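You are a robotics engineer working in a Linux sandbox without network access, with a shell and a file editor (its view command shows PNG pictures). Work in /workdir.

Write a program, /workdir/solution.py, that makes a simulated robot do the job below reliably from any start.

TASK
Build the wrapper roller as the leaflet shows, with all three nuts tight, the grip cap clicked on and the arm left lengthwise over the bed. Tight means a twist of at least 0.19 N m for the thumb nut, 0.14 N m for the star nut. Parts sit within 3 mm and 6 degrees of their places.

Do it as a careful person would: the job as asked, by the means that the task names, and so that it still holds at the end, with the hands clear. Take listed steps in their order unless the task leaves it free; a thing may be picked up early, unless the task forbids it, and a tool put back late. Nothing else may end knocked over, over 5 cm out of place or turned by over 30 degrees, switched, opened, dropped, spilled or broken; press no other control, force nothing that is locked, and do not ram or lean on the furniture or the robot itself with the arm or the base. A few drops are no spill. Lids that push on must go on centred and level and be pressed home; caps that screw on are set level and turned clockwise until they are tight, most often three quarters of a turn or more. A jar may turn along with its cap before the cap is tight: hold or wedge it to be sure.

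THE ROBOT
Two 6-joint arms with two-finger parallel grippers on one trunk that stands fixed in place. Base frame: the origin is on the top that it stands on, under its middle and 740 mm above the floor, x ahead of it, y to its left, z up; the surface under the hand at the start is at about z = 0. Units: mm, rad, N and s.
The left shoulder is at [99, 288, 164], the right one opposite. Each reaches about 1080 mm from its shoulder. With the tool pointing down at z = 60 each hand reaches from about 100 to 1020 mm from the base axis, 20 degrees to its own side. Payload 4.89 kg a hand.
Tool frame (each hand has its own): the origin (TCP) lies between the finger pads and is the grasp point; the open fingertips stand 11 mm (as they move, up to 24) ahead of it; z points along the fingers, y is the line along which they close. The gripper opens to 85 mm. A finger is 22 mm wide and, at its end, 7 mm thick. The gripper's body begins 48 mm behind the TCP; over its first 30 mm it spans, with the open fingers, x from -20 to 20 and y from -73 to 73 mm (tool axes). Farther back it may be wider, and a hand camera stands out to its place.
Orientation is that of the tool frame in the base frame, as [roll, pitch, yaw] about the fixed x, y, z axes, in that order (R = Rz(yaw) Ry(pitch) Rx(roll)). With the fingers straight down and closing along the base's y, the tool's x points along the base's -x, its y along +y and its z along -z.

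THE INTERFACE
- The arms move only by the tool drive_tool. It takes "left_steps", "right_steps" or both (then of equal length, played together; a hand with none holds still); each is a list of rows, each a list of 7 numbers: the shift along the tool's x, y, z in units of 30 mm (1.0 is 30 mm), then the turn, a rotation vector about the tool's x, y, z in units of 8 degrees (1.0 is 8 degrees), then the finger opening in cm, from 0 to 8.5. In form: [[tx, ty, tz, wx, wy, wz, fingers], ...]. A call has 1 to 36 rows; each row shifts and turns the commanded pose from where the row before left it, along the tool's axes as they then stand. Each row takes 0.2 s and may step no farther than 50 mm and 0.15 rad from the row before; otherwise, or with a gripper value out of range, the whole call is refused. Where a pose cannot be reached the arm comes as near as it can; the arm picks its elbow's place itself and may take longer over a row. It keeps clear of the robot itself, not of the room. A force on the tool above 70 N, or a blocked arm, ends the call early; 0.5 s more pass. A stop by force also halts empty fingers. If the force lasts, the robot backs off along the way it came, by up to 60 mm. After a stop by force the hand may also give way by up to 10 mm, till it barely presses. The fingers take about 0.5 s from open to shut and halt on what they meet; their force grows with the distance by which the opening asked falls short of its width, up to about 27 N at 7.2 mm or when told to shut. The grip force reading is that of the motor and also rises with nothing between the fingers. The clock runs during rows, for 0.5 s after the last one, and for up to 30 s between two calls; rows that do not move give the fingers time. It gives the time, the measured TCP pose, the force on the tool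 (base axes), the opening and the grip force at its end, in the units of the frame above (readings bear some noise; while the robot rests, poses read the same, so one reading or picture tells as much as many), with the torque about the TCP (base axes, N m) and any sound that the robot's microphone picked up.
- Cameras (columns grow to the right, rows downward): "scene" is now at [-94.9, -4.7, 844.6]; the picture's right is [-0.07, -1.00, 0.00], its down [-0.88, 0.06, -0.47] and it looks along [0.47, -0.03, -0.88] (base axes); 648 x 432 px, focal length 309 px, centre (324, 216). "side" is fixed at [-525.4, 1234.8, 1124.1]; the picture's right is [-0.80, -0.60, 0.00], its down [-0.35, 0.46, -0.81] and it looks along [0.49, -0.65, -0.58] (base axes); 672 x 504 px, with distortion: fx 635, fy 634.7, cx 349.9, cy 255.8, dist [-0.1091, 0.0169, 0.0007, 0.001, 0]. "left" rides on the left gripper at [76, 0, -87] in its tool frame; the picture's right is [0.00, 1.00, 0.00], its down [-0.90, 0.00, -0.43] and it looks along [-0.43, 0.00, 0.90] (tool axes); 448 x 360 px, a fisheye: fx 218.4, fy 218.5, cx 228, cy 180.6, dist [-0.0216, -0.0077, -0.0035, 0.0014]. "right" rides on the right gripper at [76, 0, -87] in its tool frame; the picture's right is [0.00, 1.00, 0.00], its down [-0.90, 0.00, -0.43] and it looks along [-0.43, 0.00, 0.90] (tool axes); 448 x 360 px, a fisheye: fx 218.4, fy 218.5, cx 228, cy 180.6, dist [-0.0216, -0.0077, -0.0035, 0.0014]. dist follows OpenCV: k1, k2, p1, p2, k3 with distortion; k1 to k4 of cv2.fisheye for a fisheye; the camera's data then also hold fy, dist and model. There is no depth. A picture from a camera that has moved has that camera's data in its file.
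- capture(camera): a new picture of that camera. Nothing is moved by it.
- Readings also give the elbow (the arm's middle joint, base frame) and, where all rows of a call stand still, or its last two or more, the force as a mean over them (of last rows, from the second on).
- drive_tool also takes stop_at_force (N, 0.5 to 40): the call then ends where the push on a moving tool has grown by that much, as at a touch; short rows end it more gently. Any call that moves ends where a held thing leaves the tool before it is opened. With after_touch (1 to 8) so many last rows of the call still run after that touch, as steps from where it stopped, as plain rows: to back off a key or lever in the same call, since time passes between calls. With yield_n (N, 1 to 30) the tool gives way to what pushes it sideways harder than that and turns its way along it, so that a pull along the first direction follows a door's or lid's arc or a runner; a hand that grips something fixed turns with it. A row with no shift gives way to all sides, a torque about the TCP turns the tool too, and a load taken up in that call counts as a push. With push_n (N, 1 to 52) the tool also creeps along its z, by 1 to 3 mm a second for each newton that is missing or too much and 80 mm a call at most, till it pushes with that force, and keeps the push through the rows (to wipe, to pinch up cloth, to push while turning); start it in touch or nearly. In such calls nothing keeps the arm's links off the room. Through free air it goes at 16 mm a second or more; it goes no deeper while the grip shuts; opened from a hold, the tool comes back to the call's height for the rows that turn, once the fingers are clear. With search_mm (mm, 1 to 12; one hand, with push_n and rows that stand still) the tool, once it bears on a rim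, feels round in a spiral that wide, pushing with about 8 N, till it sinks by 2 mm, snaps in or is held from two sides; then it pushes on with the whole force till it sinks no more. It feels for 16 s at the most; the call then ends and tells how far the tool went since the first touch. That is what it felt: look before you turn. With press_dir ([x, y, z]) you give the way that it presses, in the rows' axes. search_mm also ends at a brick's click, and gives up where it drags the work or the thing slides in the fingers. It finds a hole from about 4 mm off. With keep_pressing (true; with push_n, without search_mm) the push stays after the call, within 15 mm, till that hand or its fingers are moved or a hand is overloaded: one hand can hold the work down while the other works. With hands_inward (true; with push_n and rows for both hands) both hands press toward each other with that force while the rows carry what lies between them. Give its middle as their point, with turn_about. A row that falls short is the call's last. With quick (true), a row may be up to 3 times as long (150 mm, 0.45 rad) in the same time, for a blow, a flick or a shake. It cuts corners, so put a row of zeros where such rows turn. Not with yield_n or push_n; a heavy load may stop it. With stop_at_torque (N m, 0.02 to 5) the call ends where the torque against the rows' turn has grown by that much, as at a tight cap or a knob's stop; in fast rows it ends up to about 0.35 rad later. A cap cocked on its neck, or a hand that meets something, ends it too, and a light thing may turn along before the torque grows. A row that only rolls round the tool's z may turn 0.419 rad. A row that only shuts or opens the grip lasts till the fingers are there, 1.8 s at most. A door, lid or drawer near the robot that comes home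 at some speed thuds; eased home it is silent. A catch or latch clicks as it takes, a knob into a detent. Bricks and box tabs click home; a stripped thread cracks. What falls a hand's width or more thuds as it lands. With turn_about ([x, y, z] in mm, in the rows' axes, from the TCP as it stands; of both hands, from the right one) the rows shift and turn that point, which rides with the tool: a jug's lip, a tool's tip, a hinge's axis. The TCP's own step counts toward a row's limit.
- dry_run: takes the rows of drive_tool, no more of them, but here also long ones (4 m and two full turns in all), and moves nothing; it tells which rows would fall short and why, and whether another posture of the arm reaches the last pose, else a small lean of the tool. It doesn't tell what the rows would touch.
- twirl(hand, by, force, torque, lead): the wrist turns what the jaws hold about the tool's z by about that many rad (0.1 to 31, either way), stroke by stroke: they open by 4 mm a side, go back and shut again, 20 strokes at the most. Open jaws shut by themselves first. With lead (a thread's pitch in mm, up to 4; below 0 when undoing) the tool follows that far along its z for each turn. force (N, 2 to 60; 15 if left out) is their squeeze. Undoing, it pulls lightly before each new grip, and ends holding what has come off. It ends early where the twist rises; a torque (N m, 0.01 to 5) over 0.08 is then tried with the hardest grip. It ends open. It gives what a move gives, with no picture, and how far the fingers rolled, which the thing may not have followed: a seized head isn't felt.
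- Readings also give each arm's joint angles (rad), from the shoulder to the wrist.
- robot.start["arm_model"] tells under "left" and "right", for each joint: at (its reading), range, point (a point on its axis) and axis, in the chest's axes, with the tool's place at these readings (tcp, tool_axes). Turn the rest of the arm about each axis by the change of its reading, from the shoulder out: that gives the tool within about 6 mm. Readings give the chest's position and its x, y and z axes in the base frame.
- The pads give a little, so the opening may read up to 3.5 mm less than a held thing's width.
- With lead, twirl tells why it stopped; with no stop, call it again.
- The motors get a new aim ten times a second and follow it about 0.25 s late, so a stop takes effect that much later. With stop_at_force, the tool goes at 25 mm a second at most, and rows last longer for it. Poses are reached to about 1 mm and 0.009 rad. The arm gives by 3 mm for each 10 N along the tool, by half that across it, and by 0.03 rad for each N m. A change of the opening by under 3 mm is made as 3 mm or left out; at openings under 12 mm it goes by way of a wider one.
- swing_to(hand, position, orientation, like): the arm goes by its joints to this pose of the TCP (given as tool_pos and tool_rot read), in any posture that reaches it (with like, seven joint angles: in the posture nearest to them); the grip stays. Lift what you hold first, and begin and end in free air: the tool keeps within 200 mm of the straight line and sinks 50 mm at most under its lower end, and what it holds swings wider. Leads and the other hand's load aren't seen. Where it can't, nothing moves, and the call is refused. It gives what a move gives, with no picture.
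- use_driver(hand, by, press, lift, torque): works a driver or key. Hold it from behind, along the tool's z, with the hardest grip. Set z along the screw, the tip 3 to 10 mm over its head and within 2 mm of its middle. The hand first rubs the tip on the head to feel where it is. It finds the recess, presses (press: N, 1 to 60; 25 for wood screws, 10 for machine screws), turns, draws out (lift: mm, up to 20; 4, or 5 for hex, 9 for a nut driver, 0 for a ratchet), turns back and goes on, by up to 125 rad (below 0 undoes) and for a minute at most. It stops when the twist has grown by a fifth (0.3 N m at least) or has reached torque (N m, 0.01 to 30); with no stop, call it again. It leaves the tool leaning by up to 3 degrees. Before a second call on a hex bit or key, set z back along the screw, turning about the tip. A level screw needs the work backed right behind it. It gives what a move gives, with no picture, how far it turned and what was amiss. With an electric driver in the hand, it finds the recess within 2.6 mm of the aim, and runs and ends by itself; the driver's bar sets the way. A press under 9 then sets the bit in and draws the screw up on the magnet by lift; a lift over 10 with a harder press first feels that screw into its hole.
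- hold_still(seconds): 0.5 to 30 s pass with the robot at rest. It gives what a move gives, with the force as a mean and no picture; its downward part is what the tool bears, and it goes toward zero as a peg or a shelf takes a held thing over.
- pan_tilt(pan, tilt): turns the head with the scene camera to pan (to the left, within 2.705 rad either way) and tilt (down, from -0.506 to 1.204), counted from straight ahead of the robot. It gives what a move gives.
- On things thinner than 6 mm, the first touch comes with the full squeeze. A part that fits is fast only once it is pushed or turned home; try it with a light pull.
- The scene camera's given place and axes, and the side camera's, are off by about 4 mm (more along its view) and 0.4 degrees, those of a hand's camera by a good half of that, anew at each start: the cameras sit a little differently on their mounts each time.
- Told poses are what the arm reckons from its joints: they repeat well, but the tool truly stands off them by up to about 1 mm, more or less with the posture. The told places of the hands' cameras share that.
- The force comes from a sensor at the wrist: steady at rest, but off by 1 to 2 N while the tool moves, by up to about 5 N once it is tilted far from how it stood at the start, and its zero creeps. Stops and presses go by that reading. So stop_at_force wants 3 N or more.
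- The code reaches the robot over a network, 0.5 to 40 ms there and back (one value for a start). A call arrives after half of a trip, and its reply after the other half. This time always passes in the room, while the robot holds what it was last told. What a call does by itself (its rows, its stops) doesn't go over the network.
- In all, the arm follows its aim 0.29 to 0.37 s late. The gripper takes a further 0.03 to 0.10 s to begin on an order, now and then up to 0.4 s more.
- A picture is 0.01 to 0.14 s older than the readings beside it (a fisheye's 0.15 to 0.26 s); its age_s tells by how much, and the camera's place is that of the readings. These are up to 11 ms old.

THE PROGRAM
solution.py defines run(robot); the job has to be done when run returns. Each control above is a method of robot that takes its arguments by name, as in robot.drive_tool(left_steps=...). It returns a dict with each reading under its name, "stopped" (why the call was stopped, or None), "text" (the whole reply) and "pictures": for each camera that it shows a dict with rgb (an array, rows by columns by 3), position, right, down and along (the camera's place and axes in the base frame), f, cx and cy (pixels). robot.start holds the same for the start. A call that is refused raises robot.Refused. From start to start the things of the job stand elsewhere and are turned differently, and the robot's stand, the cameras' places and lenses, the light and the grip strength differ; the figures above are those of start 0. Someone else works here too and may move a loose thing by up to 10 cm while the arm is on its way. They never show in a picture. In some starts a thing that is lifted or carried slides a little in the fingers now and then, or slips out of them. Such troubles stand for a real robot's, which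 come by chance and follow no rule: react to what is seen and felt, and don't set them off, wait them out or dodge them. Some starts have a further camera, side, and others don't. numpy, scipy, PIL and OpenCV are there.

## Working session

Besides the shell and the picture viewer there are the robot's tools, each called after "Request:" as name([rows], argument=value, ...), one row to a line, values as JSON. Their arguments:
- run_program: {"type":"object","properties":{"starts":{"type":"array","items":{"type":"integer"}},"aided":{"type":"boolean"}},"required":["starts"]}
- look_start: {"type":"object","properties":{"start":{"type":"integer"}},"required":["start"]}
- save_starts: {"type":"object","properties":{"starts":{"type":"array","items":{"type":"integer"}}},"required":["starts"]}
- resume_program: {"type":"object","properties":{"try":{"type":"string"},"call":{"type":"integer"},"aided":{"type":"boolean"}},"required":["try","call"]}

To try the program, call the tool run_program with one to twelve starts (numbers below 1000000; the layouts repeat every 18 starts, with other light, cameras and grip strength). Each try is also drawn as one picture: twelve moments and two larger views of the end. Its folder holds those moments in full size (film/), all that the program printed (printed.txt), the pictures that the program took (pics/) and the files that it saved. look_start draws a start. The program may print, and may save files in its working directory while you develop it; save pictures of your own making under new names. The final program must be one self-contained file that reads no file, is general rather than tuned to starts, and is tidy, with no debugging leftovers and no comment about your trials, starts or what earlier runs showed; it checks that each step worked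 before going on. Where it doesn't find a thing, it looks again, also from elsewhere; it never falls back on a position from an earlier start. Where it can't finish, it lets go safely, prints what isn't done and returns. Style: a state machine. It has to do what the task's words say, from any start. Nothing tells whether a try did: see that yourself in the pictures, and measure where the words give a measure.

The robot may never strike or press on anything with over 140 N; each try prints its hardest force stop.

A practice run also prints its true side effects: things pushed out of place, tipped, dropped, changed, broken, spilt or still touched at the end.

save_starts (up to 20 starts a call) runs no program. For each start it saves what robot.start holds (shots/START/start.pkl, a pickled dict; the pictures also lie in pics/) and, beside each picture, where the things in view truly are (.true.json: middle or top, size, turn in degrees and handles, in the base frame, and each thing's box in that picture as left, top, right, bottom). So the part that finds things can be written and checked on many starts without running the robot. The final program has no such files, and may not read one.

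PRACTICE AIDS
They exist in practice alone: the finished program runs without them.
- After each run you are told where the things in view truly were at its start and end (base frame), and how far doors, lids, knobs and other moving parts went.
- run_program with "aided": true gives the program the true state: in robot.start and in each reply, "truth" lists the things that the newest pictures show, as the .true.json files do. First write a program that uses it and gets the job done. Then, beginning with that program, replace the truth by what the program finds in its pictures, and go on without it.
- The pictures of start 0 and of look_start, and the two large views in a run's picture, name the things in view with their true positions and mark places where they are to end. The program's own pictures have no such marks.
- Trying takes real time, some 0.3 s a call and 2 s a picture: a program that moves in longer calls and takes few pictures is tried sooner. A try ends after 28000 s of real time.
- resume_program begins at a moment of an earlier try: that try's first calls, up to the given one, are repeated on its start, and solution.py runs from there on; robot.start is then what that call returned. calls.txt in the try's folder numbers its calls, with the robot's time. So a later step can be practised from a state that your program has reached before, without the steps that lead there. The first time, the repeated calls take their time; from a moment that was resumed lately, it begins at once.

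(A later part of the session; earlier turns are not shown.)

View /workdir/v/a.png

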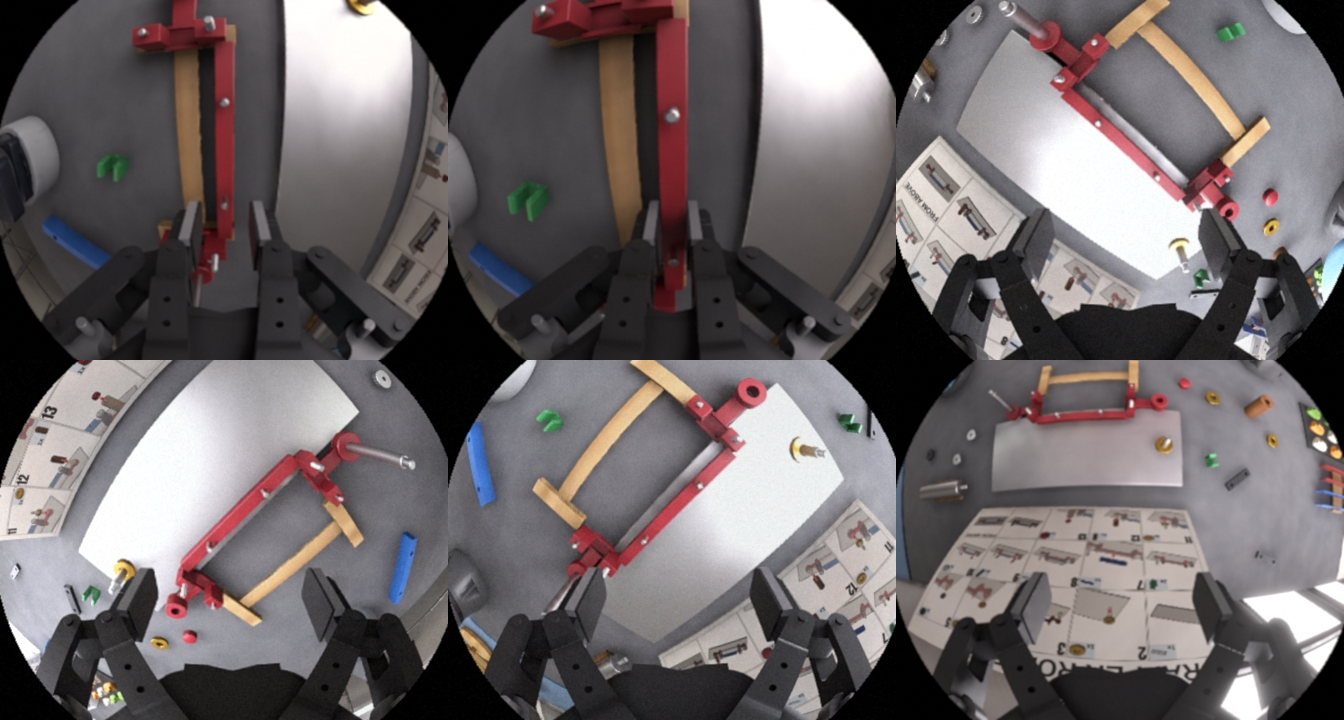

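```bash
cd /workdir && grep "find_mount.*mount" runs/032*/trace.txt | cut -c1-200; awk '$1>=196 && $1<=275' runs/032_start38/trace.txt | cut -c1-170 | grep -v "CARRY\|PICK" | head -75
```

```text
runs/032_start29/trace.txt: 62    80    fit 7 find_mount q=0.72 seen=1.00 d= [ 0.03  0.02 -0.55 -0.34 -0.38 -0.04] at [ 184.39 -154.5    11.45] -75.3 mount [-0.28 -1.03  1.3  -0.39  0.21  0.07]
runs/032_start29/trace.txt: 84   117    fit 14 find_mount q=0.74 seen=1.00 d= [ 0.23 -0.33  1.26 -0.29 -0.39  0.38] at [ 171.05 -166.45   12.71] -70.6 mount [ 1.58 -0.31 -6.21 -0.49  0.1  -0.11]
runs/032_start32/trace.txt: 60    78    fit 7 find_mount q=0.73 seen=1.00 d= [-0.02 -0.07  0.28 -0.22 -0.08 -0.07] at [109.02  49.49  12.28] -80.0 mount [ 0.03 -2.93  0.78 -0.36  0.01  0.04]
runs/032_start32/trace.txt: 93   135    fit 14 find_mount q=0.68 seen=1.00 d= [-0.15  1.01  1.04  0.24  0.24 -0.2 ] at [108.79  50.25  13.32] -79.9 mount [-0.85 -1.23 -3.94 -0.14  0.12  0.17]
runs/032_start33/trace.txt: 60    78    fit 7 find_mount q=0.74 seen=1.00 d= [ 0.05  0.1  -0.9  -0.43 -0.38 -0.04] at [ 189.31 -131.01   11.09] -78.8 mount [ 2.02 -0.62 -2.76 -0.22  0.08  0.21]
runs/032_start33/trace.txt: 82   116    fit 8 find_mount q=0.22 seen=1.00 d= [ 0.68  0.48 -0.67 -0.3   0.39  0.17] at [ 183.16 -143.25   10.42] -76.3 mount [  0.92   8.82 -24.62   0.44  -0.39  -0.43]
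runs/032_start38/trace.txt: 60    79    fit 4 find_mount q=0.27 seen=1.00 d= [-0.51 -1.39  0.52  0.18 -0.48 -0.11] at [268.08 251.41  12.52] -94.9 mount [-6.82  0.52 -2.82  0.53  1.52  1.06]
runs/032_start38/trace.txt:121   161    fit 11 find_mount q=0.70 seen=1.00 d= [ 0.08 -0.16 -0.85  0.3  -0.07  0.01] at [116.85 245.53  11.15] -56.2 mount [ 1.22 -0.63  1.91  0.21  0.05  0.03]
runs/032_start38/trace.txt:141   194    fit 18 find_mount q=0.72 seen=1.00 d= [ 0.09 -0.13  0.95  0.19 -0.13 -0.01] at [117.93 245.53  12.1 ] -56.5 mount [ 1.73 -0.01  0.37  0.05  0.02  0.  ]
runs/032_start40/trace.txt: 60    80    fit 7 find_mount q=0.73 seen=1.00 d= [ 0.12  0.32  1.75 -0.03  0.21 -0.09] at [181.44 245.86  13.75] -95.9 mount [ 2.97  1.22 -0.21  0.08  0.3   0.16]
runs/032_start40/trace.txt: 75   110    fit 12 find_mount q=0.72 seen=1.00 d= [ 0.   -0.27  0.22 -0.03 -0.06  0.02] at [188.73 238.01  13.96] -98.1 mount [1.74 2.29 3.01 0.07 0.23 0.19]
runs/032_start42/trace.txt: 60    79    fit 7 find_mount q=0.73 seen=1.00 d= [ 0.07 -0.01  0.14 -0.22 -0.23 -0.1 ] at [203.32 148.3   12.15] -88.3 mount [-0.74  3.96  1.69  0.02 -0.01  0.03]
runs/032_start42/trace.txt: 81   114    fit 13 find_mount q=0.68 seen=1.00 d= [-0.16  0.82 -0.35  0.04  0.03 -0.19] at [212.59 140.71  11.8 ] -90.9 mount [1.67 1.17 0.76 0.24 0.09 0.29]
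196   301 INSERT
197   301    fit 31 check_hold q=0.73 seen=0.33 d= [ 0.27 -0.04 -0.2  -0.29 -0.13 -0.13] at [ 411.13 -127.89   93.4 ] 86.7
198   303    r drive 6  [389.7, 42.0, 93.0] F [0.29, 0.13, -2.79] M [-0.02, 0.12, 0.02] w 14.0  
199   306    r drive 13 {'force': 5} [390.0, 41.9, 77.3] F [0.18, 0.4, -2.73] M [-0.07, 0.1, 0.02] w 14.0  
200   308    r drive 7 {'force': 5} [389.7, 41.9, 74.3] F [0.13, 0.04, -2.57] M [-0.04, 0.09, 0.03] w 14.0  
200   308      > [0. 0.] 28.8 [-0.3 -0.  29.3] [ 0.1 -0.3 -0.3]
201   310    r drive 7 {'force': 5} [390.5, 41.7, 69.8] F [-0.27, 0.15, -2.57] M [-0.07, 0.07, -0.04] w 14.0  
201   310      > [ 0.  -0.1] 25.3 [ 0.3 -0.2 24.9] [-0.3 -0.2  0. ]
202   312    r drive 7 {'force': 5} [389.7, 41.7, 67.1] F [0.19, 0.36, -2.63] M [-0.06, 0.08, 0.03] w 14.0  
202   312      > [-0.1 -0.2] 21.8 [-0.3 -0.2 22.2] [ 0.1 -0.  -0. ]
203   315    r drive 7 {'force': 5} [390.7, 41.6, 63.5] F [-0.11, 0.11, -2.69] M [-0.03, 0.07, -0.05] w 14.0  
203   315      > [-0.  -0.2] 18.3 [ 0.5 -0.3 18.4] [-0.4 -0.3 -0.3]
204   317    r drive 7 {'force': 5} [389.5, 41.8, 59.8] F [0.14, 0.35, -2.55] M [-0.05, 0.12, 0.02] w 14.0  
204   317      > [-0.2 -0.3] 14.8 [-0.5 -0.1 14.8] [ 0.  -0.  -0.1]
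205   319    r drive 7 {'force': 5} [389.5, 41.5, 56.1] F [0.12, 0.13, -2.71] M [-0.02, 0.1, 0.02] w 14.0  
205   319      > [-0.2 -0.3] 11.3 [-0.5 -0.4 11.2] [ 0.1 -0.2 -0.3]
206   321    r drive 7 {'force': 5} [389.6, 41.9, 53.2] F [0.06, 0.28, -2.6] M [-0.06, 0.09, 0.03] w 14.0  
206   321      > [-0.2 -0.4] 7.8 [-0.4 -0.   8.2] [ 0.1 -0.1 -0.1]
207   323    r drive 7 {'force': 5} [390.2, 41.5, 48.9] F [-0.06, 0.11, -2.79] M [-0.04, 0.11, 0.01] w 14.0  
207   323      > [-0.1 -0.4] 4.3 [ 0.2 -0.4  4. ] [ 0.  -0.2 -0.2]
208   325    r drive 7 {'force': 5} [390.1, 41.6, 45.9] F [0.0, -0.1, -1.71] M [0.17, 0.01, 0.0] w 14.0  
208   325      > [-0.1 -0.5] 0.8 [ 0.2 -0.2  0.2] [ 0.  -0.1 -1.1]
209   327    r drive 6 {'force': 5} [389.3, 40.9, 45.7] F [0.1, -0.16, -0.58] M [0.22, 0.02, -0.01] w 14.0  
209   327      > [-0.1 -0.5] -0.5 [-0.6 -0.9 -0.1] [-0.   0.  -1.5]
209   327 VERIFY
210   328    r drive 3  [389.5, 41.2, 44.6] F [0.07, 0.26, -0.18] M [-0.05, 0.01, 0.02] w 21.6  
212   330    r drive 7  [389.1, 41.0, 104.5] F [0.11, 0.1, -0.34] M [0.01, 0.01, -0.01] w 21.6  
213   330    fit 32 seen_at_seat q=0.70 seen=0.57 d= [-0.25  0.06 -0.19  0.13  0.12 -0.1 ] at [ 410.06 -127.27   17.77] 86.5
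213   330      > off seat [-0.29  0.73 -0.19  0.12  0.12 -0.06]
213   330 ===== 2 upper pivot collar
216   335 PLAN right part [135.61 288.5   -0.  ] grasp [ 0.   0.  25.2  0.   0.   0. ] pick [ 73.08 699.9   -0.     0.    16.92] goal [  0.   0.   0.   0.   0. -30.] cpu 
218   340    r drive 20  [136.7, 288.4, 86.2] F [-0.02, 0.33, -0.13] M [-0.05, -0.03, 0.02] w 47.6  
219   340    fit 33 pick q=0.79 seen=1.00 d= [-0.86 -0.28 -0.    0.   -0.   -0.  ] at [135.62 287.35  -0.  ] 90.0
220   342    r drive 5  [135.6, 288.2, 57.6] F [0.09, 0.37, -0.18] M [-0.05, -0.04, 0.02] w 47.6  
221   344    r drive 9 {'force': 8} [135.8, 287.2, 25.0] F [0.01, 0.2, 0.01] M [0.02, 0.01, 0.03] w 47.6  
222   346    r drive 3  [135.6, 287.2, 24.9] F [0.13, 0.1, 0.05] M [-0.03, -0.03, 0.02] w 29.6  
223   346    fit 34 check_hold q=0.65 seen=0.71 d= [ 0.77 -0.    0.   -0.   -0.    0.01] at [135.6  286.58  -0.  ] 90.0
224   348    r drive 7  [135.5, 287.3, 56.8] F [-0.04, 0.19, -0.83] M [-0.12, -0.06, -0.01] w 29.6  
226   355 INSERT
227   355    fit 35 check_hold q=0.64 seen=0.71 d= [-0.95  0.01 -0.    0.   -0.    0.05] at [ 413.23 -125.2    93.9 ] 56.8
227   355    fit 36 locate q=0.58 seen=0.85 d= [-0.71 -0.42 -0.    0.   -0.    0.15] at [ 411.18 -126.98   -0.04] 86.7
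228   357    r drive 6  [410.7, -127.1, 91.1] F [0.07, 0.25, -0.79] M [-0.02, 0.01, 0.02] w 29.6  
229   360    r drive 20 {'force': 5} [410.3, -127.5, 73.2] F [-0.7, -0.7, 0.3] M [-0.02, 0.06, 0.01] w 29.6 row 14: TOUCH 
230   360    fit 37 check_hold q=0.61 seen=0.71 d= [ 0.12 -0.02  0.    0.    0.    0.02] at [ 410.55 -127.36   48.3 ] 56.8
231   362    r drive 13 {'force': 5} [412.0, -126.4, 73.9] F [0.1, 0.3, 0.6] M [-0.04, -0.01, 0.0] w 29.6 row 7: TOUCH 
232   364    r drive 13 {'force': 5} [410.2, -127.6, 72.6] F [-0.1, 0.1, -0.7] M [-0.03, 0.01, 0.01] w 29.6 row 7: TOUCH 
233   366    r drive 13 {'force': 5} [411.5, -126.9, 74.2] F [0.5, -0.1, 0.5] M [0.03, 0.04, 0.01] w 29.6 row 7: TOUCH 
234   368    r drive 13 {'force': 5} [410.2, -127.0, 73.4] F [-0.4, -0.7, 0.4] M [-0.06, 0.0, 0.0] w 29.6 row 6: TOUCH 
235   370    r drive 13 {'force': 5} [411.3, -127.6, 73.9] F [0.0, 0.5, 0.4] M [-0.06, -0.01, 0.01] w 29.6 row 7: TOUCH 
236   372    r drive 13 {'force': 5} [411.5, -126.6, 74.0] F [0.5, 0.4, 0.2] M [-0.06, 0.04, 0.02] w 29.6 row 6: TOUCH 
237   372    fit 38 check_hold q=0.64 seen=0.71 d= [-0.08 -0.01  0.    0.    0.    0.  ] at [ 411.83 -126.36   49.1 ] 56.8
238   374    r drive 13 {'force': 5} [409.9, -127.2, 72.7] F [-0.9, -1.6, -1.4] M [-0.08, 0.05, 0.01] w 29.6 row 7: TOUCH 
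239   376    r drive 13 {'force': 5} [411.5, -126.2, 74.0] F [-0.1, 0.2, 0.2] M [-0.02, -0.04, 0.01] w 29.6 row 6: TOUCH 
240   378    r drive 13 {'force': 5} [410.2, -126.2, 73.8] F [0.4, 0.5, 0.7] M [-0.04, 0.01, 0.01] w 29.6 row 7: TOUCH 
241   379    r drive 13 {'force': 5} [410.3, -127.8, 72.4] F [-0.5, -0.4, -0.9] M [-0.06, 0.03, 0.01] w 29.6 row 7: TOUCH 
242   381    r drive 13 {'force': 5} [411.4, -126.2, 73.9] F [0.5, -0.4, 0.2] M [0.05, 0.02, 0.01] w 29.6 row 7: TOUCH 
243   384    r drive 13 {'force': 5} [410.2, -127.6, 65.2] F [-0.5, -0.1, 0.0] M [-0.1, 0.02, 0.03] w 29.6 row 11: TOUCH 
243   384 VERIFY
244   385    r drive 3  [410.2, -127.6, 65.2] F [-0.05, 0.14, 0.2] M [-0.07, -0.03, 0.03] w 37.6  
246   388    r drive 7  [409.8, -127.8, 125.5] F [0.11, 0.13, -0.39] M [-0.03, -0.03, -0.01] w 38.0  
247   388    fit 39 locate q=0.57 seen=0.82 d= [ 0.39 -0.79 -0.    0.   -0.   -0.07] at [ 411.15 -125.8    -0.04] 86.6
247   388    fit 40 seen_at_seat q=0.68 seen=0.92 d= [-0.13  0.41  0.26 -0.01 -0.02 -0.  ] at [ 411.4  -127.69   39.72] 56.7
247   388      > off seat [ -1.87  -0.36   0.26  -0.02  -0.02 -29.88]
247   388 ===== 3 star nut
250   392 PLAN right part [ 375.72 -417.2     0.  ] grasp [ 0.    0.   28.43  0.    0.    0.  ] pick [-24.6  285.78  -0.    -0.   -15.95] goal [0. 0. 0. 0. 0. 0.] cpu 0.3
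252   397    r drive 21  [375.3, -417.2, 89.4] F [0.22, 0.04, 0.05] M [-0.06, 0.0, 0.01] w 46.8  
253   397    fit 41 pick q=0.71 seen=1.00 d= [ 0.04  0.05  0.   -0.   -0.    0.68] at [ 374.88 -416.28    0.  ] -42.9
254   399    r drive 5  [374.9, -415.8, 60.6] F [0.31, 0.11, -0.24] M [-0.01, 0.07, 0.02] w 46.8  
255   402    r drive 9 {'force': 8} [374.8, -416.6, 28.4] F [0.32, 0.3, 0.09] M [-0.02, 0.03, 0.02] w 46.8  
256   403    r drive 3  [374.8, -416.6, 28.4] F [0.32, 0.26, 0.3] M [-0.07, 0.03, 0.02] w 30.8  
257   403    fit 42 check_hold q=0.67 seen=0.99 d= [ 0.54 -0.02  0.   -0.    0.    0.17] at [ 374.27 -416.13   -0.  ] -43.0
258   405    r drive 7  [374.8, -416.2, 60.3] F [0.09, 0.08, -0.59] M [-0.03, 0.02, 0.01] w 30.8  
260   413 INSERT
261   413    fit 43 check_hold q=0.84 seen=1.00 d= [-0.02  0.02  0.    0.   -0.    0.03] at [ 411.87 -126.41   92.9 ] 86.6
261   413    fit 44 locate q=0.58 seen=0.89 d= [-0.65 -0.45 -0.    0.    0.    0.71] at [ 411.56 -127.25   -0.04] 87.3
```

```bash
cd /workdir && awk '$1>=478 && $1<=614' runs/032_start40/trace.txt | cut -c1-170 | grep -v "CARRY\|PICK\|loose\|dry" 
```

```text
478   967    pinpoint 3 4 ('collar', array([109.77, 306.45,   2.3 ]), array([0.04, 0.05, 1.  ]))
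478   967    fit 85 pin
478   967 ===== 12 handle collar
481   967 PLAN left part [109.93 306.65  -1.69] grasp [ -4.04   0.    27.66   0.   -25.     0.  ] pick [-39.26 196.61  21.09  17.76 148.33] goal [ 0.  0.  0.  0.  0. 90.]
483   976    l drive 33  [115.0, 271.0, 85.5] F [0.22, -0.25, 1.24] M [-0.07, 0.02, -0.03] w 47.3  
484   976    fit 86 pick q=0.71 seen=1.00 d= [-0.81  0.53 -0.   -0.   -0.   -0.83] at [110.   308.92  -1.69] 104.3
485   978    l drive 5  [112.3, 286.5, 57.8] F [0.57, -0.33, 1.78] M [-0.06, 0.06, -0.01] w 47.3  
486   980    l drive 10 {'force': 8} [109.4, 302.6, 27.8] F [0.51, 0.05, 1.33] M [-0.06, 0.04, 0.0] w 47.3  
487   982    l drive 3  [109.4, 302.6, 27.9] F [0.48, 0.0, 1.52] M [-0.05, 0.02, 0.0] w 29.6  
488   982    fit 87 check_hold q=0.62 seen=0.73 d= [-2.38 -0.01 -0.   -0.    0.   -0.17] at [108.91 311.11  -1.72] 104.4
488   982    SLID [-0.56  2.32  0.  ]
489   984    l drive 7  [110.8, 294.1, 59.3] F [0.01, 0.44, 0.71] M [-0.1, 0.02, -0.06] w 29.6  
491   990 INSERT
492   990    fit 88 check_hold q=0.58 seen=0.73 d= [-0.22  0.02  0.   -0.    0.    0.  ] at [356.03 -60.39 158.45] 0.0
492   990    fit 89 locate q=0.63 seen=0.69 d= [ 0.18 -0.34  0.   -0.   -0.    0.27] at [365.86 230.7   18.23] -88.8
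493   993    l drive 8  [364.1, -58.6, 160.0] F [0.01, -0.37, 1.23] M [0.03, 0.04, 0.01] w 29.6  
494   995    l drive 36 {'force': 5} [364.3, -59.7, 153.9] F [-0.1, -0.5, 2.2] M [0.05, 0.1, 0.03] w 29.6 row 8: TOUCH 
495   995    fit 90 check_hold q=0.63 seen=0.73 d= [-0.1   0.01  0.   -0.    0.   -0.02] at [371.93 -59.65 123.95] 1.0
496   997    l drive 36 {'force': 5} [363.5, -59.5, 153.8] F [0.1, -0.6, 1.9] M [0.09, 0.11, 0.01] w 29.6 row 7: TOUCH 
497   999    l drive 36 {'force': 5} [364.9, -58.8, 153.8] F [0.3, -0.5, 2.2] M [0.03, 0.11, 0.01] w 29.6 row 7: TOUCH 
498  1001    l drive 36 {'force': 5} [364.1, -58.9, 153.8] F [-0.4, -0.5, 1.8] M [0.06, 0.04, 0.02] w 29.6 row 7: TOUCH 
499  1003    l drive 36 {'force': 5} [364.3, -60.0, 153.7] F [-0.1, -0.9, 2.0] M [0.12, 0.09, 0.04] w 29.6 row 7: TOUCH 
500  1006    l drive 36 {'force': 5} [365.2, -58.8, 144.9] F [0.4, -1.0, 2.6] M [0.11, 0.08, 0.05] w 29.6 row 11: TOUCH 
501  1008    l drive 36 {'force': 5} [365.1, -60.2, 144.6] F [0.1, -0.9, 1.9] M [0.11, 0.07, 0.04] w 29.6 row 7: TOUCH 
502  1008    fit 91 check_hold q=0.64 seen=0.73 d= [ 0.12 -0.02 -0.   -0.   -0.    0.01] at [372.61 -60.17 114.65] 1.0
503  1010    l drive 36 {'force': 5} [365.2, -60.1, 144.6] F [-0.4, -0.6, 1.9] M [0.07, 0.04, 0.02] w 29.6 row 7: TOUCH 
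504  1012    l drive 36 {'force': 5} [366.3, -58.6, 144.7] F [0.1, -0.6, 1.7] M [0.08, 0.11, 0.02] w 29.6 row 7: TOUCH 
505  1014    l drive 36 {'force': 5} [365.3, -59.9, 144.7] F [-0.2, -0.3, 1.8] M [0.04, 0.08, 0.01] w 29.6 row 7: TOUCH 
506  1016    l drive 36 {'force': 5} [365.1, -59.9, 144.6] F [0.2, -0.5, 1.8] M [0.05, 0.11, 0.01] w 29.6 row 7: TOUCH 
507  1018    l drive 36 {'force': 5} [364.4, -59.1, 144.7] F [-0.4, -0.6, 1.9] M [0.06, 0.01, 0.02] w 29.6 row 7: TOUCH 
508  1026    l drive 36 {'force': 5} [367.1, -59.8, 82.0] F [-0.1, -0.4, 1.5] M [0.07, 0.08, 0.03] w 29.6  
509  1029    l drive 14 {'force': 5} [367.2, -59.7, 61.1] F [0.34, -0.5, 3.21] M [0.06, 0.09, 0.04] w 29.6  
509  1029 VERIFY
510  1030    l drive 3  [367.2, -59.6, 60.5] F [0.22, -0.41, 2.32] M [0.07, 0.12, 0.02] w 37.7  
512  1032    l drive 7  [339.4, -60.2, 120.7] F [0.37, -0.37, 0.78] M [0.06, 0.07, 0.01] w 37.7  
513  1032    fit 92 locate q=0.60 seen=0.66 d= [ 0.01 -0.45  0.    0.    0.   -0.  ] at [368.64 230.69  18.23] -89.6
513  1032    fit 93 seen_at_seat q=0.71 seen=0.84 d= [-0.39  0.21  0.12 -0.05 -0.12  0.  ] at [370.15 -59.86  32.35] 0.3
513  1032      > off seat [ 0.45 -0.39  0.12  0.05 -0.14 89.89]
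513  1032 ===== 13 grip
514  1032 PLAN left part [317.67 318.83   0.  ] grasp [ 0.   0.  71.4  0.   0.   0. ] pick [  7.54 242.29   0.    -0.    -7.54] goal [ 0.  0.  0.  0.  0. 45.] cpu 0.5
516  1039    l drive 26  [317.0, 318.9, 132.6] F [0.21, 0.19, 0.9] M [-0.04, 0.0, -0.02] w 47.6  
517  1039    fit 94 pick q=0.76 seen=1.00 d= [ 0.04  0.17  0.   -0.    0.    0.  ] at [319.46 318.12   0.  ] 0.0
518  1041    l drive 5  [319.1, 318.4, 103.8] F [0.25, -0.24, 0.64] M [0.04, -0.03, 0.0] w 47.6  
519  1043    l drive 9 {'force': 8} [319.7, 317.3, 71.2] F [0.17, 0.2, 0.56] M [-0.03, -0.02, 0.0] w 47.6  
520  1045    l drive 3  [319.7, 317.3, 71.3] F [0.23, 0.25, 1.12] M [-0.02, 0.02, 0.0] w 29.6  
521  1045    fit 95 check_hold q=0.65 seen=0.66 d= [-1.1   0.01 -0.    0.    0.    0.04] at [320.56 317.3   -0.  ] -0.0
522  1047    l drive 7  [319.3, 317.4, 102.9] F [0.65, 0.24, -0.12] M [-0.03, 0.07, -0.02] w 29.6  
525  1056 INSERT
526  1056    fit 96 check_hold q=0.54 seen=0.66 d= [ 0.36 -0.04 -0.    0.    0.    0.18] at [372.38 -59.33 157.09] -44.6
526  1056    fit 97 locate q=0.68 seen=0.52 d= [-0.13 -0.01 -0.    0.    0.   -0.7 ] at [371.16 230.82  18.23] -90.3
527  1058    l drive 6  [369.7, -58.1, 201.5] F [0.32, -0.24, 0.45] M [0.03, 0.03, -0.01] w 29.6  
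528  1061    l drive 36 {'force': 5} [369.1, -58.6, 187.6] F [0.1, -0.4, 1.7] M [0.05, 0.0, -0.01] w 29.6 row 12: TOUCH 
529  1061    fit 98 check_hold q=0.55 seen=0.66 d= [-0.02 -0.06 -0.    0.    0.    0.21] at [369.35 -59.29 116.3 ] -45.3
530  1069    l drive 36 {'force': 5} [370.1, -58.9, 123.9] F [0.2, -0.9, 1.0] M [0.04, 0.02, 0.01] w 29.6  
531  1071    l drive 11 {'force': 5} [369.8, -59.3, 111.6] F [1.0, -0.7, 1.4] M [-0.03, 0.02, -0.02] w 29.6 row 9: TOUCH 
531  1071 VERIFY
532  1072    l drive 3  [369.8, -59.3, 111.5] F [0.59, 0.01, 0.98] M [0.0, 0.06, -0.02] w 37.7  
534  1074    l drive 7  [369.7, -59.0, 171.6] F [0.41, -0.34, 0.2] M [0.05, 0.05, -0.03] w 37.7  
535  1074    fit 99 locate q=0.60 seen=0.40 d= [-0.26 -0.57 -0.    0.   -0.   -1.03] at [375.8  232.    18.23] -91.4
535  1074    fit 100 seen_at_seat q=0.76 seen=0.82 d= [-0.12 -0.24 -0.31  0.04 -0.15  0.  ] at [369.71 -59.09  39.92] -46.3
535  1074      > off seat [ 1.06  0.77 -0.31  0.1  -0.13 45.03]
535  1074 ===== 14 grip cap
536  1074 PLAN left part [267.84 388.96   0.  ] grasp [ 2.44  0.   29.43  0.   15.    0.  ] pick [ 26.64 235.74  14.71   2.99 -11.25] goal [ 0.  0.  0.  0.  0. 45.] cpu 0
538  1081    l drive 27  [285.8, 393.8, 88.3] F [0.79, 0.43, 0.13] M [-0.05, 0.02, -0.01] w 37.7  
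539  1081    fit 101 pick q=0.78 seen=1.00 d= [-0.49  0.14  0.    0.   -0.    0.  ] at [269.98 389.1    0.  ] 15.0
540  1083    l drive 5  [280.8, 392.0, 61.1] F [0.5, 0.66, -0.11] M [-0.06, 0.02, -0.01] w 37.7  
541  1085    l drive 10 {'force': 8} [272.2, 389.4, 29.4] F [0.47, 0.6, 0.19] M [-0.09, 0.0, 0.0] w 37.7  
542  1087    l drive 3  [272.2, 389.4, 29.4] F [0.43, 0.55, 0.29] M [-0.08, 0.01, 0.0] w 23.5  
543  1087    fit 102 check_hold q=0.55 seen=0.63 d= [ 0.14  0.   -0.   -0.   -0.   -0.02] at [269.92 388.79   0.  ] 15.0
544  1089    l drive 7  [277.6, 390.5, 61.2] F [0.34, 0.16, -0.51] M [-0.06, 0.0, -0.02] w 23.5  
547  1098 INSERT
548  1098    fit 103 check_hold q=0.69 seen=0.63 d= [-0.07  0.01 -0.   -0.   -0.   -0.09] at [373.29 -63.88 156.6 ] -46.2
548  1098    fit 104 locate q=0.60 seen=0.46 d= [ 0.74  0.51 -0.   -0.   -0.    1.59] at [372.22 231.43  18.23] -90.6
549  1100    l drive 6  [371.0, -60.2, 159.7] F [0.62, 0.33, 0.54] M [-0.05, 0.03, -0.01] w 23.5  
550  1103    l drive 11 {'force': 5} [371.4, -61.0, 148.6] F [0.93, 0.16, 0.54] M [-0.05, 0.09, 0.01] w 23.5  
550  1103 PRESS
551  1104    l drive 3  [371.4, -61.0, 148.5] F [0.68, 0.28, 0.62] M [-0.02, 0.03, 0.0] w 31.6  
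552  1106    l drive 5  [371.3, -61.1, 164.7] F [0.55, 0.3, 0.43] M [-0.12, 0.03, -0.01] w 31.6  
553  1107    l drive 3  [371.3, -61.1, 164.7] F [0.5, 0.32, 0.39] M [-0.1, 0.03, -0.02] w 0.0  
554  1111    l drive 20 {'force': 25} [372.5, -62.0, 157.7] F [1.3, -0.4, 4.6] M [-0.09, 0.02, 0.01] w 0.0 row 15: TOUCH 
555  1114    l drive 20 {'force': 40} [374.5, -63.6, 156.9] F [0.4, 0.2, 6.3] M [-0.1, -0.01, -0.01] w 0.0 row 15: TOUCH 
556  1118    l drive 17  [374.7, -64.0, 156.5] F [0.89, -0.27, 10.09] M [-0.04, -0.02, -0.02] w 0.0  
556  1118   !! Setback the grip cap did not click
556  1118      > PRESS: the grip cap did not click
556  1118 RECOVER
557  1120    l drive 3  [374.6, -63.8, 156.9] F [0.46, 0.26, 2.03] M [-0.07, 0.1, 0.02] w 6.4  
559  1122    l drive 7  [384.4, -74.5, 213.3] F [0.2, -0.17, 0.53] M [-0.01, 0.02, -0.05] w 6.4  
559  1122 ===== 14 grip cap
559  1122 SEARCH
570  1145    pinpoint 3 4 ('cap', array([369.  , -58.51, 124.26]), array([0., 0., 1.]))
570  1145    fit 105 pin
570  1145 ===== 14 grip cap
571  1145 PLAN right part [369.01 -58.52 118.46] grasp [ 0.   0.  27.4  0.   0.   0. ] pick [ 33.21 456.1   -0.12  -0.15  -3.76] goal [  0.   0.   0.   0.   0. 120.] cpu 
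573  1150    r drive 17  [368.9, -58.8, 205.9] F [0.46, -0.48, -0.38] M [0.06, 0.02, 0.0] w 39.7  
574  1150    fit 106 pick q=0.79 seen=1.00 d= [-0.05 -0.81 -0.    0.   -0.    0.01] at [368.96 -58.45 118.46] 29.5
575  1151    r drive 5  [368.7, -58.1, 178.1] F [0.61, -0.46, 0.06] M [0.04, 0.04, 0.02] w 39.7  
576  1154    r drive 9 {'force': 8} [368.9, -58.9, 145.7] F [0.44, -0.23, 0.18] M [0.03, 0.01, 0.03] w 39.7  
577  1155    r drive 3  [368.9, -58.9, 145.9] F [0.31, -0.37, 0.64] M [0.08, -0.01, 0.01] w 23.5  
578  1155    fit 107 check_hold q=0.83 seen=0.61 d= [-0.34 -0.02  0.    0.   -0.    0.02] at [369.48 -58.67 118.46] 29.4
578  1155 PRESS
579  1157    r drive 3  [368.9, -58.9, 145.9] F [0.33, -0.38, 0.24] M [0.08, -0.01, 0.02] w 31.6  
580  1158    r drive 5  [368.8, -59.0, 161.9] F [0.29, -0.44, -0.74] M [0.08, 0.03, 0.0] w 31.6  
581  1160    r drive 3  [368.8, -59.0, 161.9] F [0.39, -0.45, -0.84] M [0.08, 0.03, -0.01] w 0.0  
582  1163    r drive 20 {'force': 25} [369.5, -58.4, 155.2] F [0.2, -0.2, 0.0] M [0.05, 0.01, 0.01] w 0.0 row 12: TOUCH {'heard': 'snap'}
582  1163 VERIFY
583  1164    r drive 3  [368.5, -58.7, 156.5] F [0.45, -0.37, -0.15] M [0.05, 0.04, 0.01] w 8.1  
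585  1166    r drive 7  [368.5, -58.8, 215.5] F [0.51, -0.25, -0.39] M [0.04, 0.06, 0.01] w 8.1  
586  1166    fit 108 locate q=0.64 seen=0.40 d= [ 0.25  0.26 -0.    0.    0.    0.52] at [369.07 231.99  18.23] -90.0
586  1166    fit 109 seen_at_seat q=0.79 seen=1.00 d= [-0.15 -0.54 -0.14  0.06  0.01 -0.  ] at [369.   -58.65 116.49] 29.9
586  1166      > off seat [  0.54   0.14  -0.14   0.02   0.07 119.99]
586  1166 FIND
586  1166 INSPECT
594  1180    fit 110 find_swing q=0.94 seen=0.90 d= [-0.76  0.34 -0.01 -0.   -0.    0.  ] at [370.66 231.15   0.22] -91.8
594  1180    fit 111 find_swing q=0.61 seen=0.33 d= [ 0.89 -0.69  0.   -0.   -0.    0.46] at [369.96 231.27  18.45] -90.1
594  1180 STRAIGHTEN
596  1186    l drive 21  [421.4, 594.0, 350.0] F [0.59, -0.24, 0.46] M [0.05, 0.07, 0.0] w 85.3  
598  1191    r drive 22  [370.4, -58.4, 173.0] F [0.36, -0.57, 0.03] M [0.11, 0.0, 0.01] w 47.3  
599  1195    r drive 15 {'force': 8} [368.7, -58.8, 111.9] F [0.48, -0.45, -0.17] M [0.11, 0.01, 0.02] w 47.3  
600  1197    r drive 3  [368.8, -58.7, 112.1] F [0.4, -0.71, 0.05] M [0.09, 0.06, 0.02] w 31.6  
601  1199    r drive 7 {'force': 15} [361.1, -58.9, 111.9] F [2.31, -0.61, -0.33] M [0.15, 0.06, 0.02] w 31.6  
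602  1200    r drive 3  [361.1, -58.9, 111.9] F [0.99, -0.68, -0.31] M [0.12, 0.08, 0.03] w 41.5  
604  1202    r drive 7  [361.6, -58.8, 171.9] F [0.27, -0.44, -0.72] M [0.01, 0.03, 0.01] w 41.5  
604  1202 INSPECT
612  1216    fit 112 find_swing q=0.94 seen=0.89 d= [ 0.05 -0.   -0.01 -0.   -0.    0.03] at [370.66 231.1    0.21] -91.8
612  1216    fit 113 find_swing q=0.59 seen=0.33 d= [ 0.38  2.28  0.    0.   -0.   -0.34] at [369.93 231.67  18.66] -91.5
612  1216 FINISH
612  1216      > The wrapper roller is built.
```

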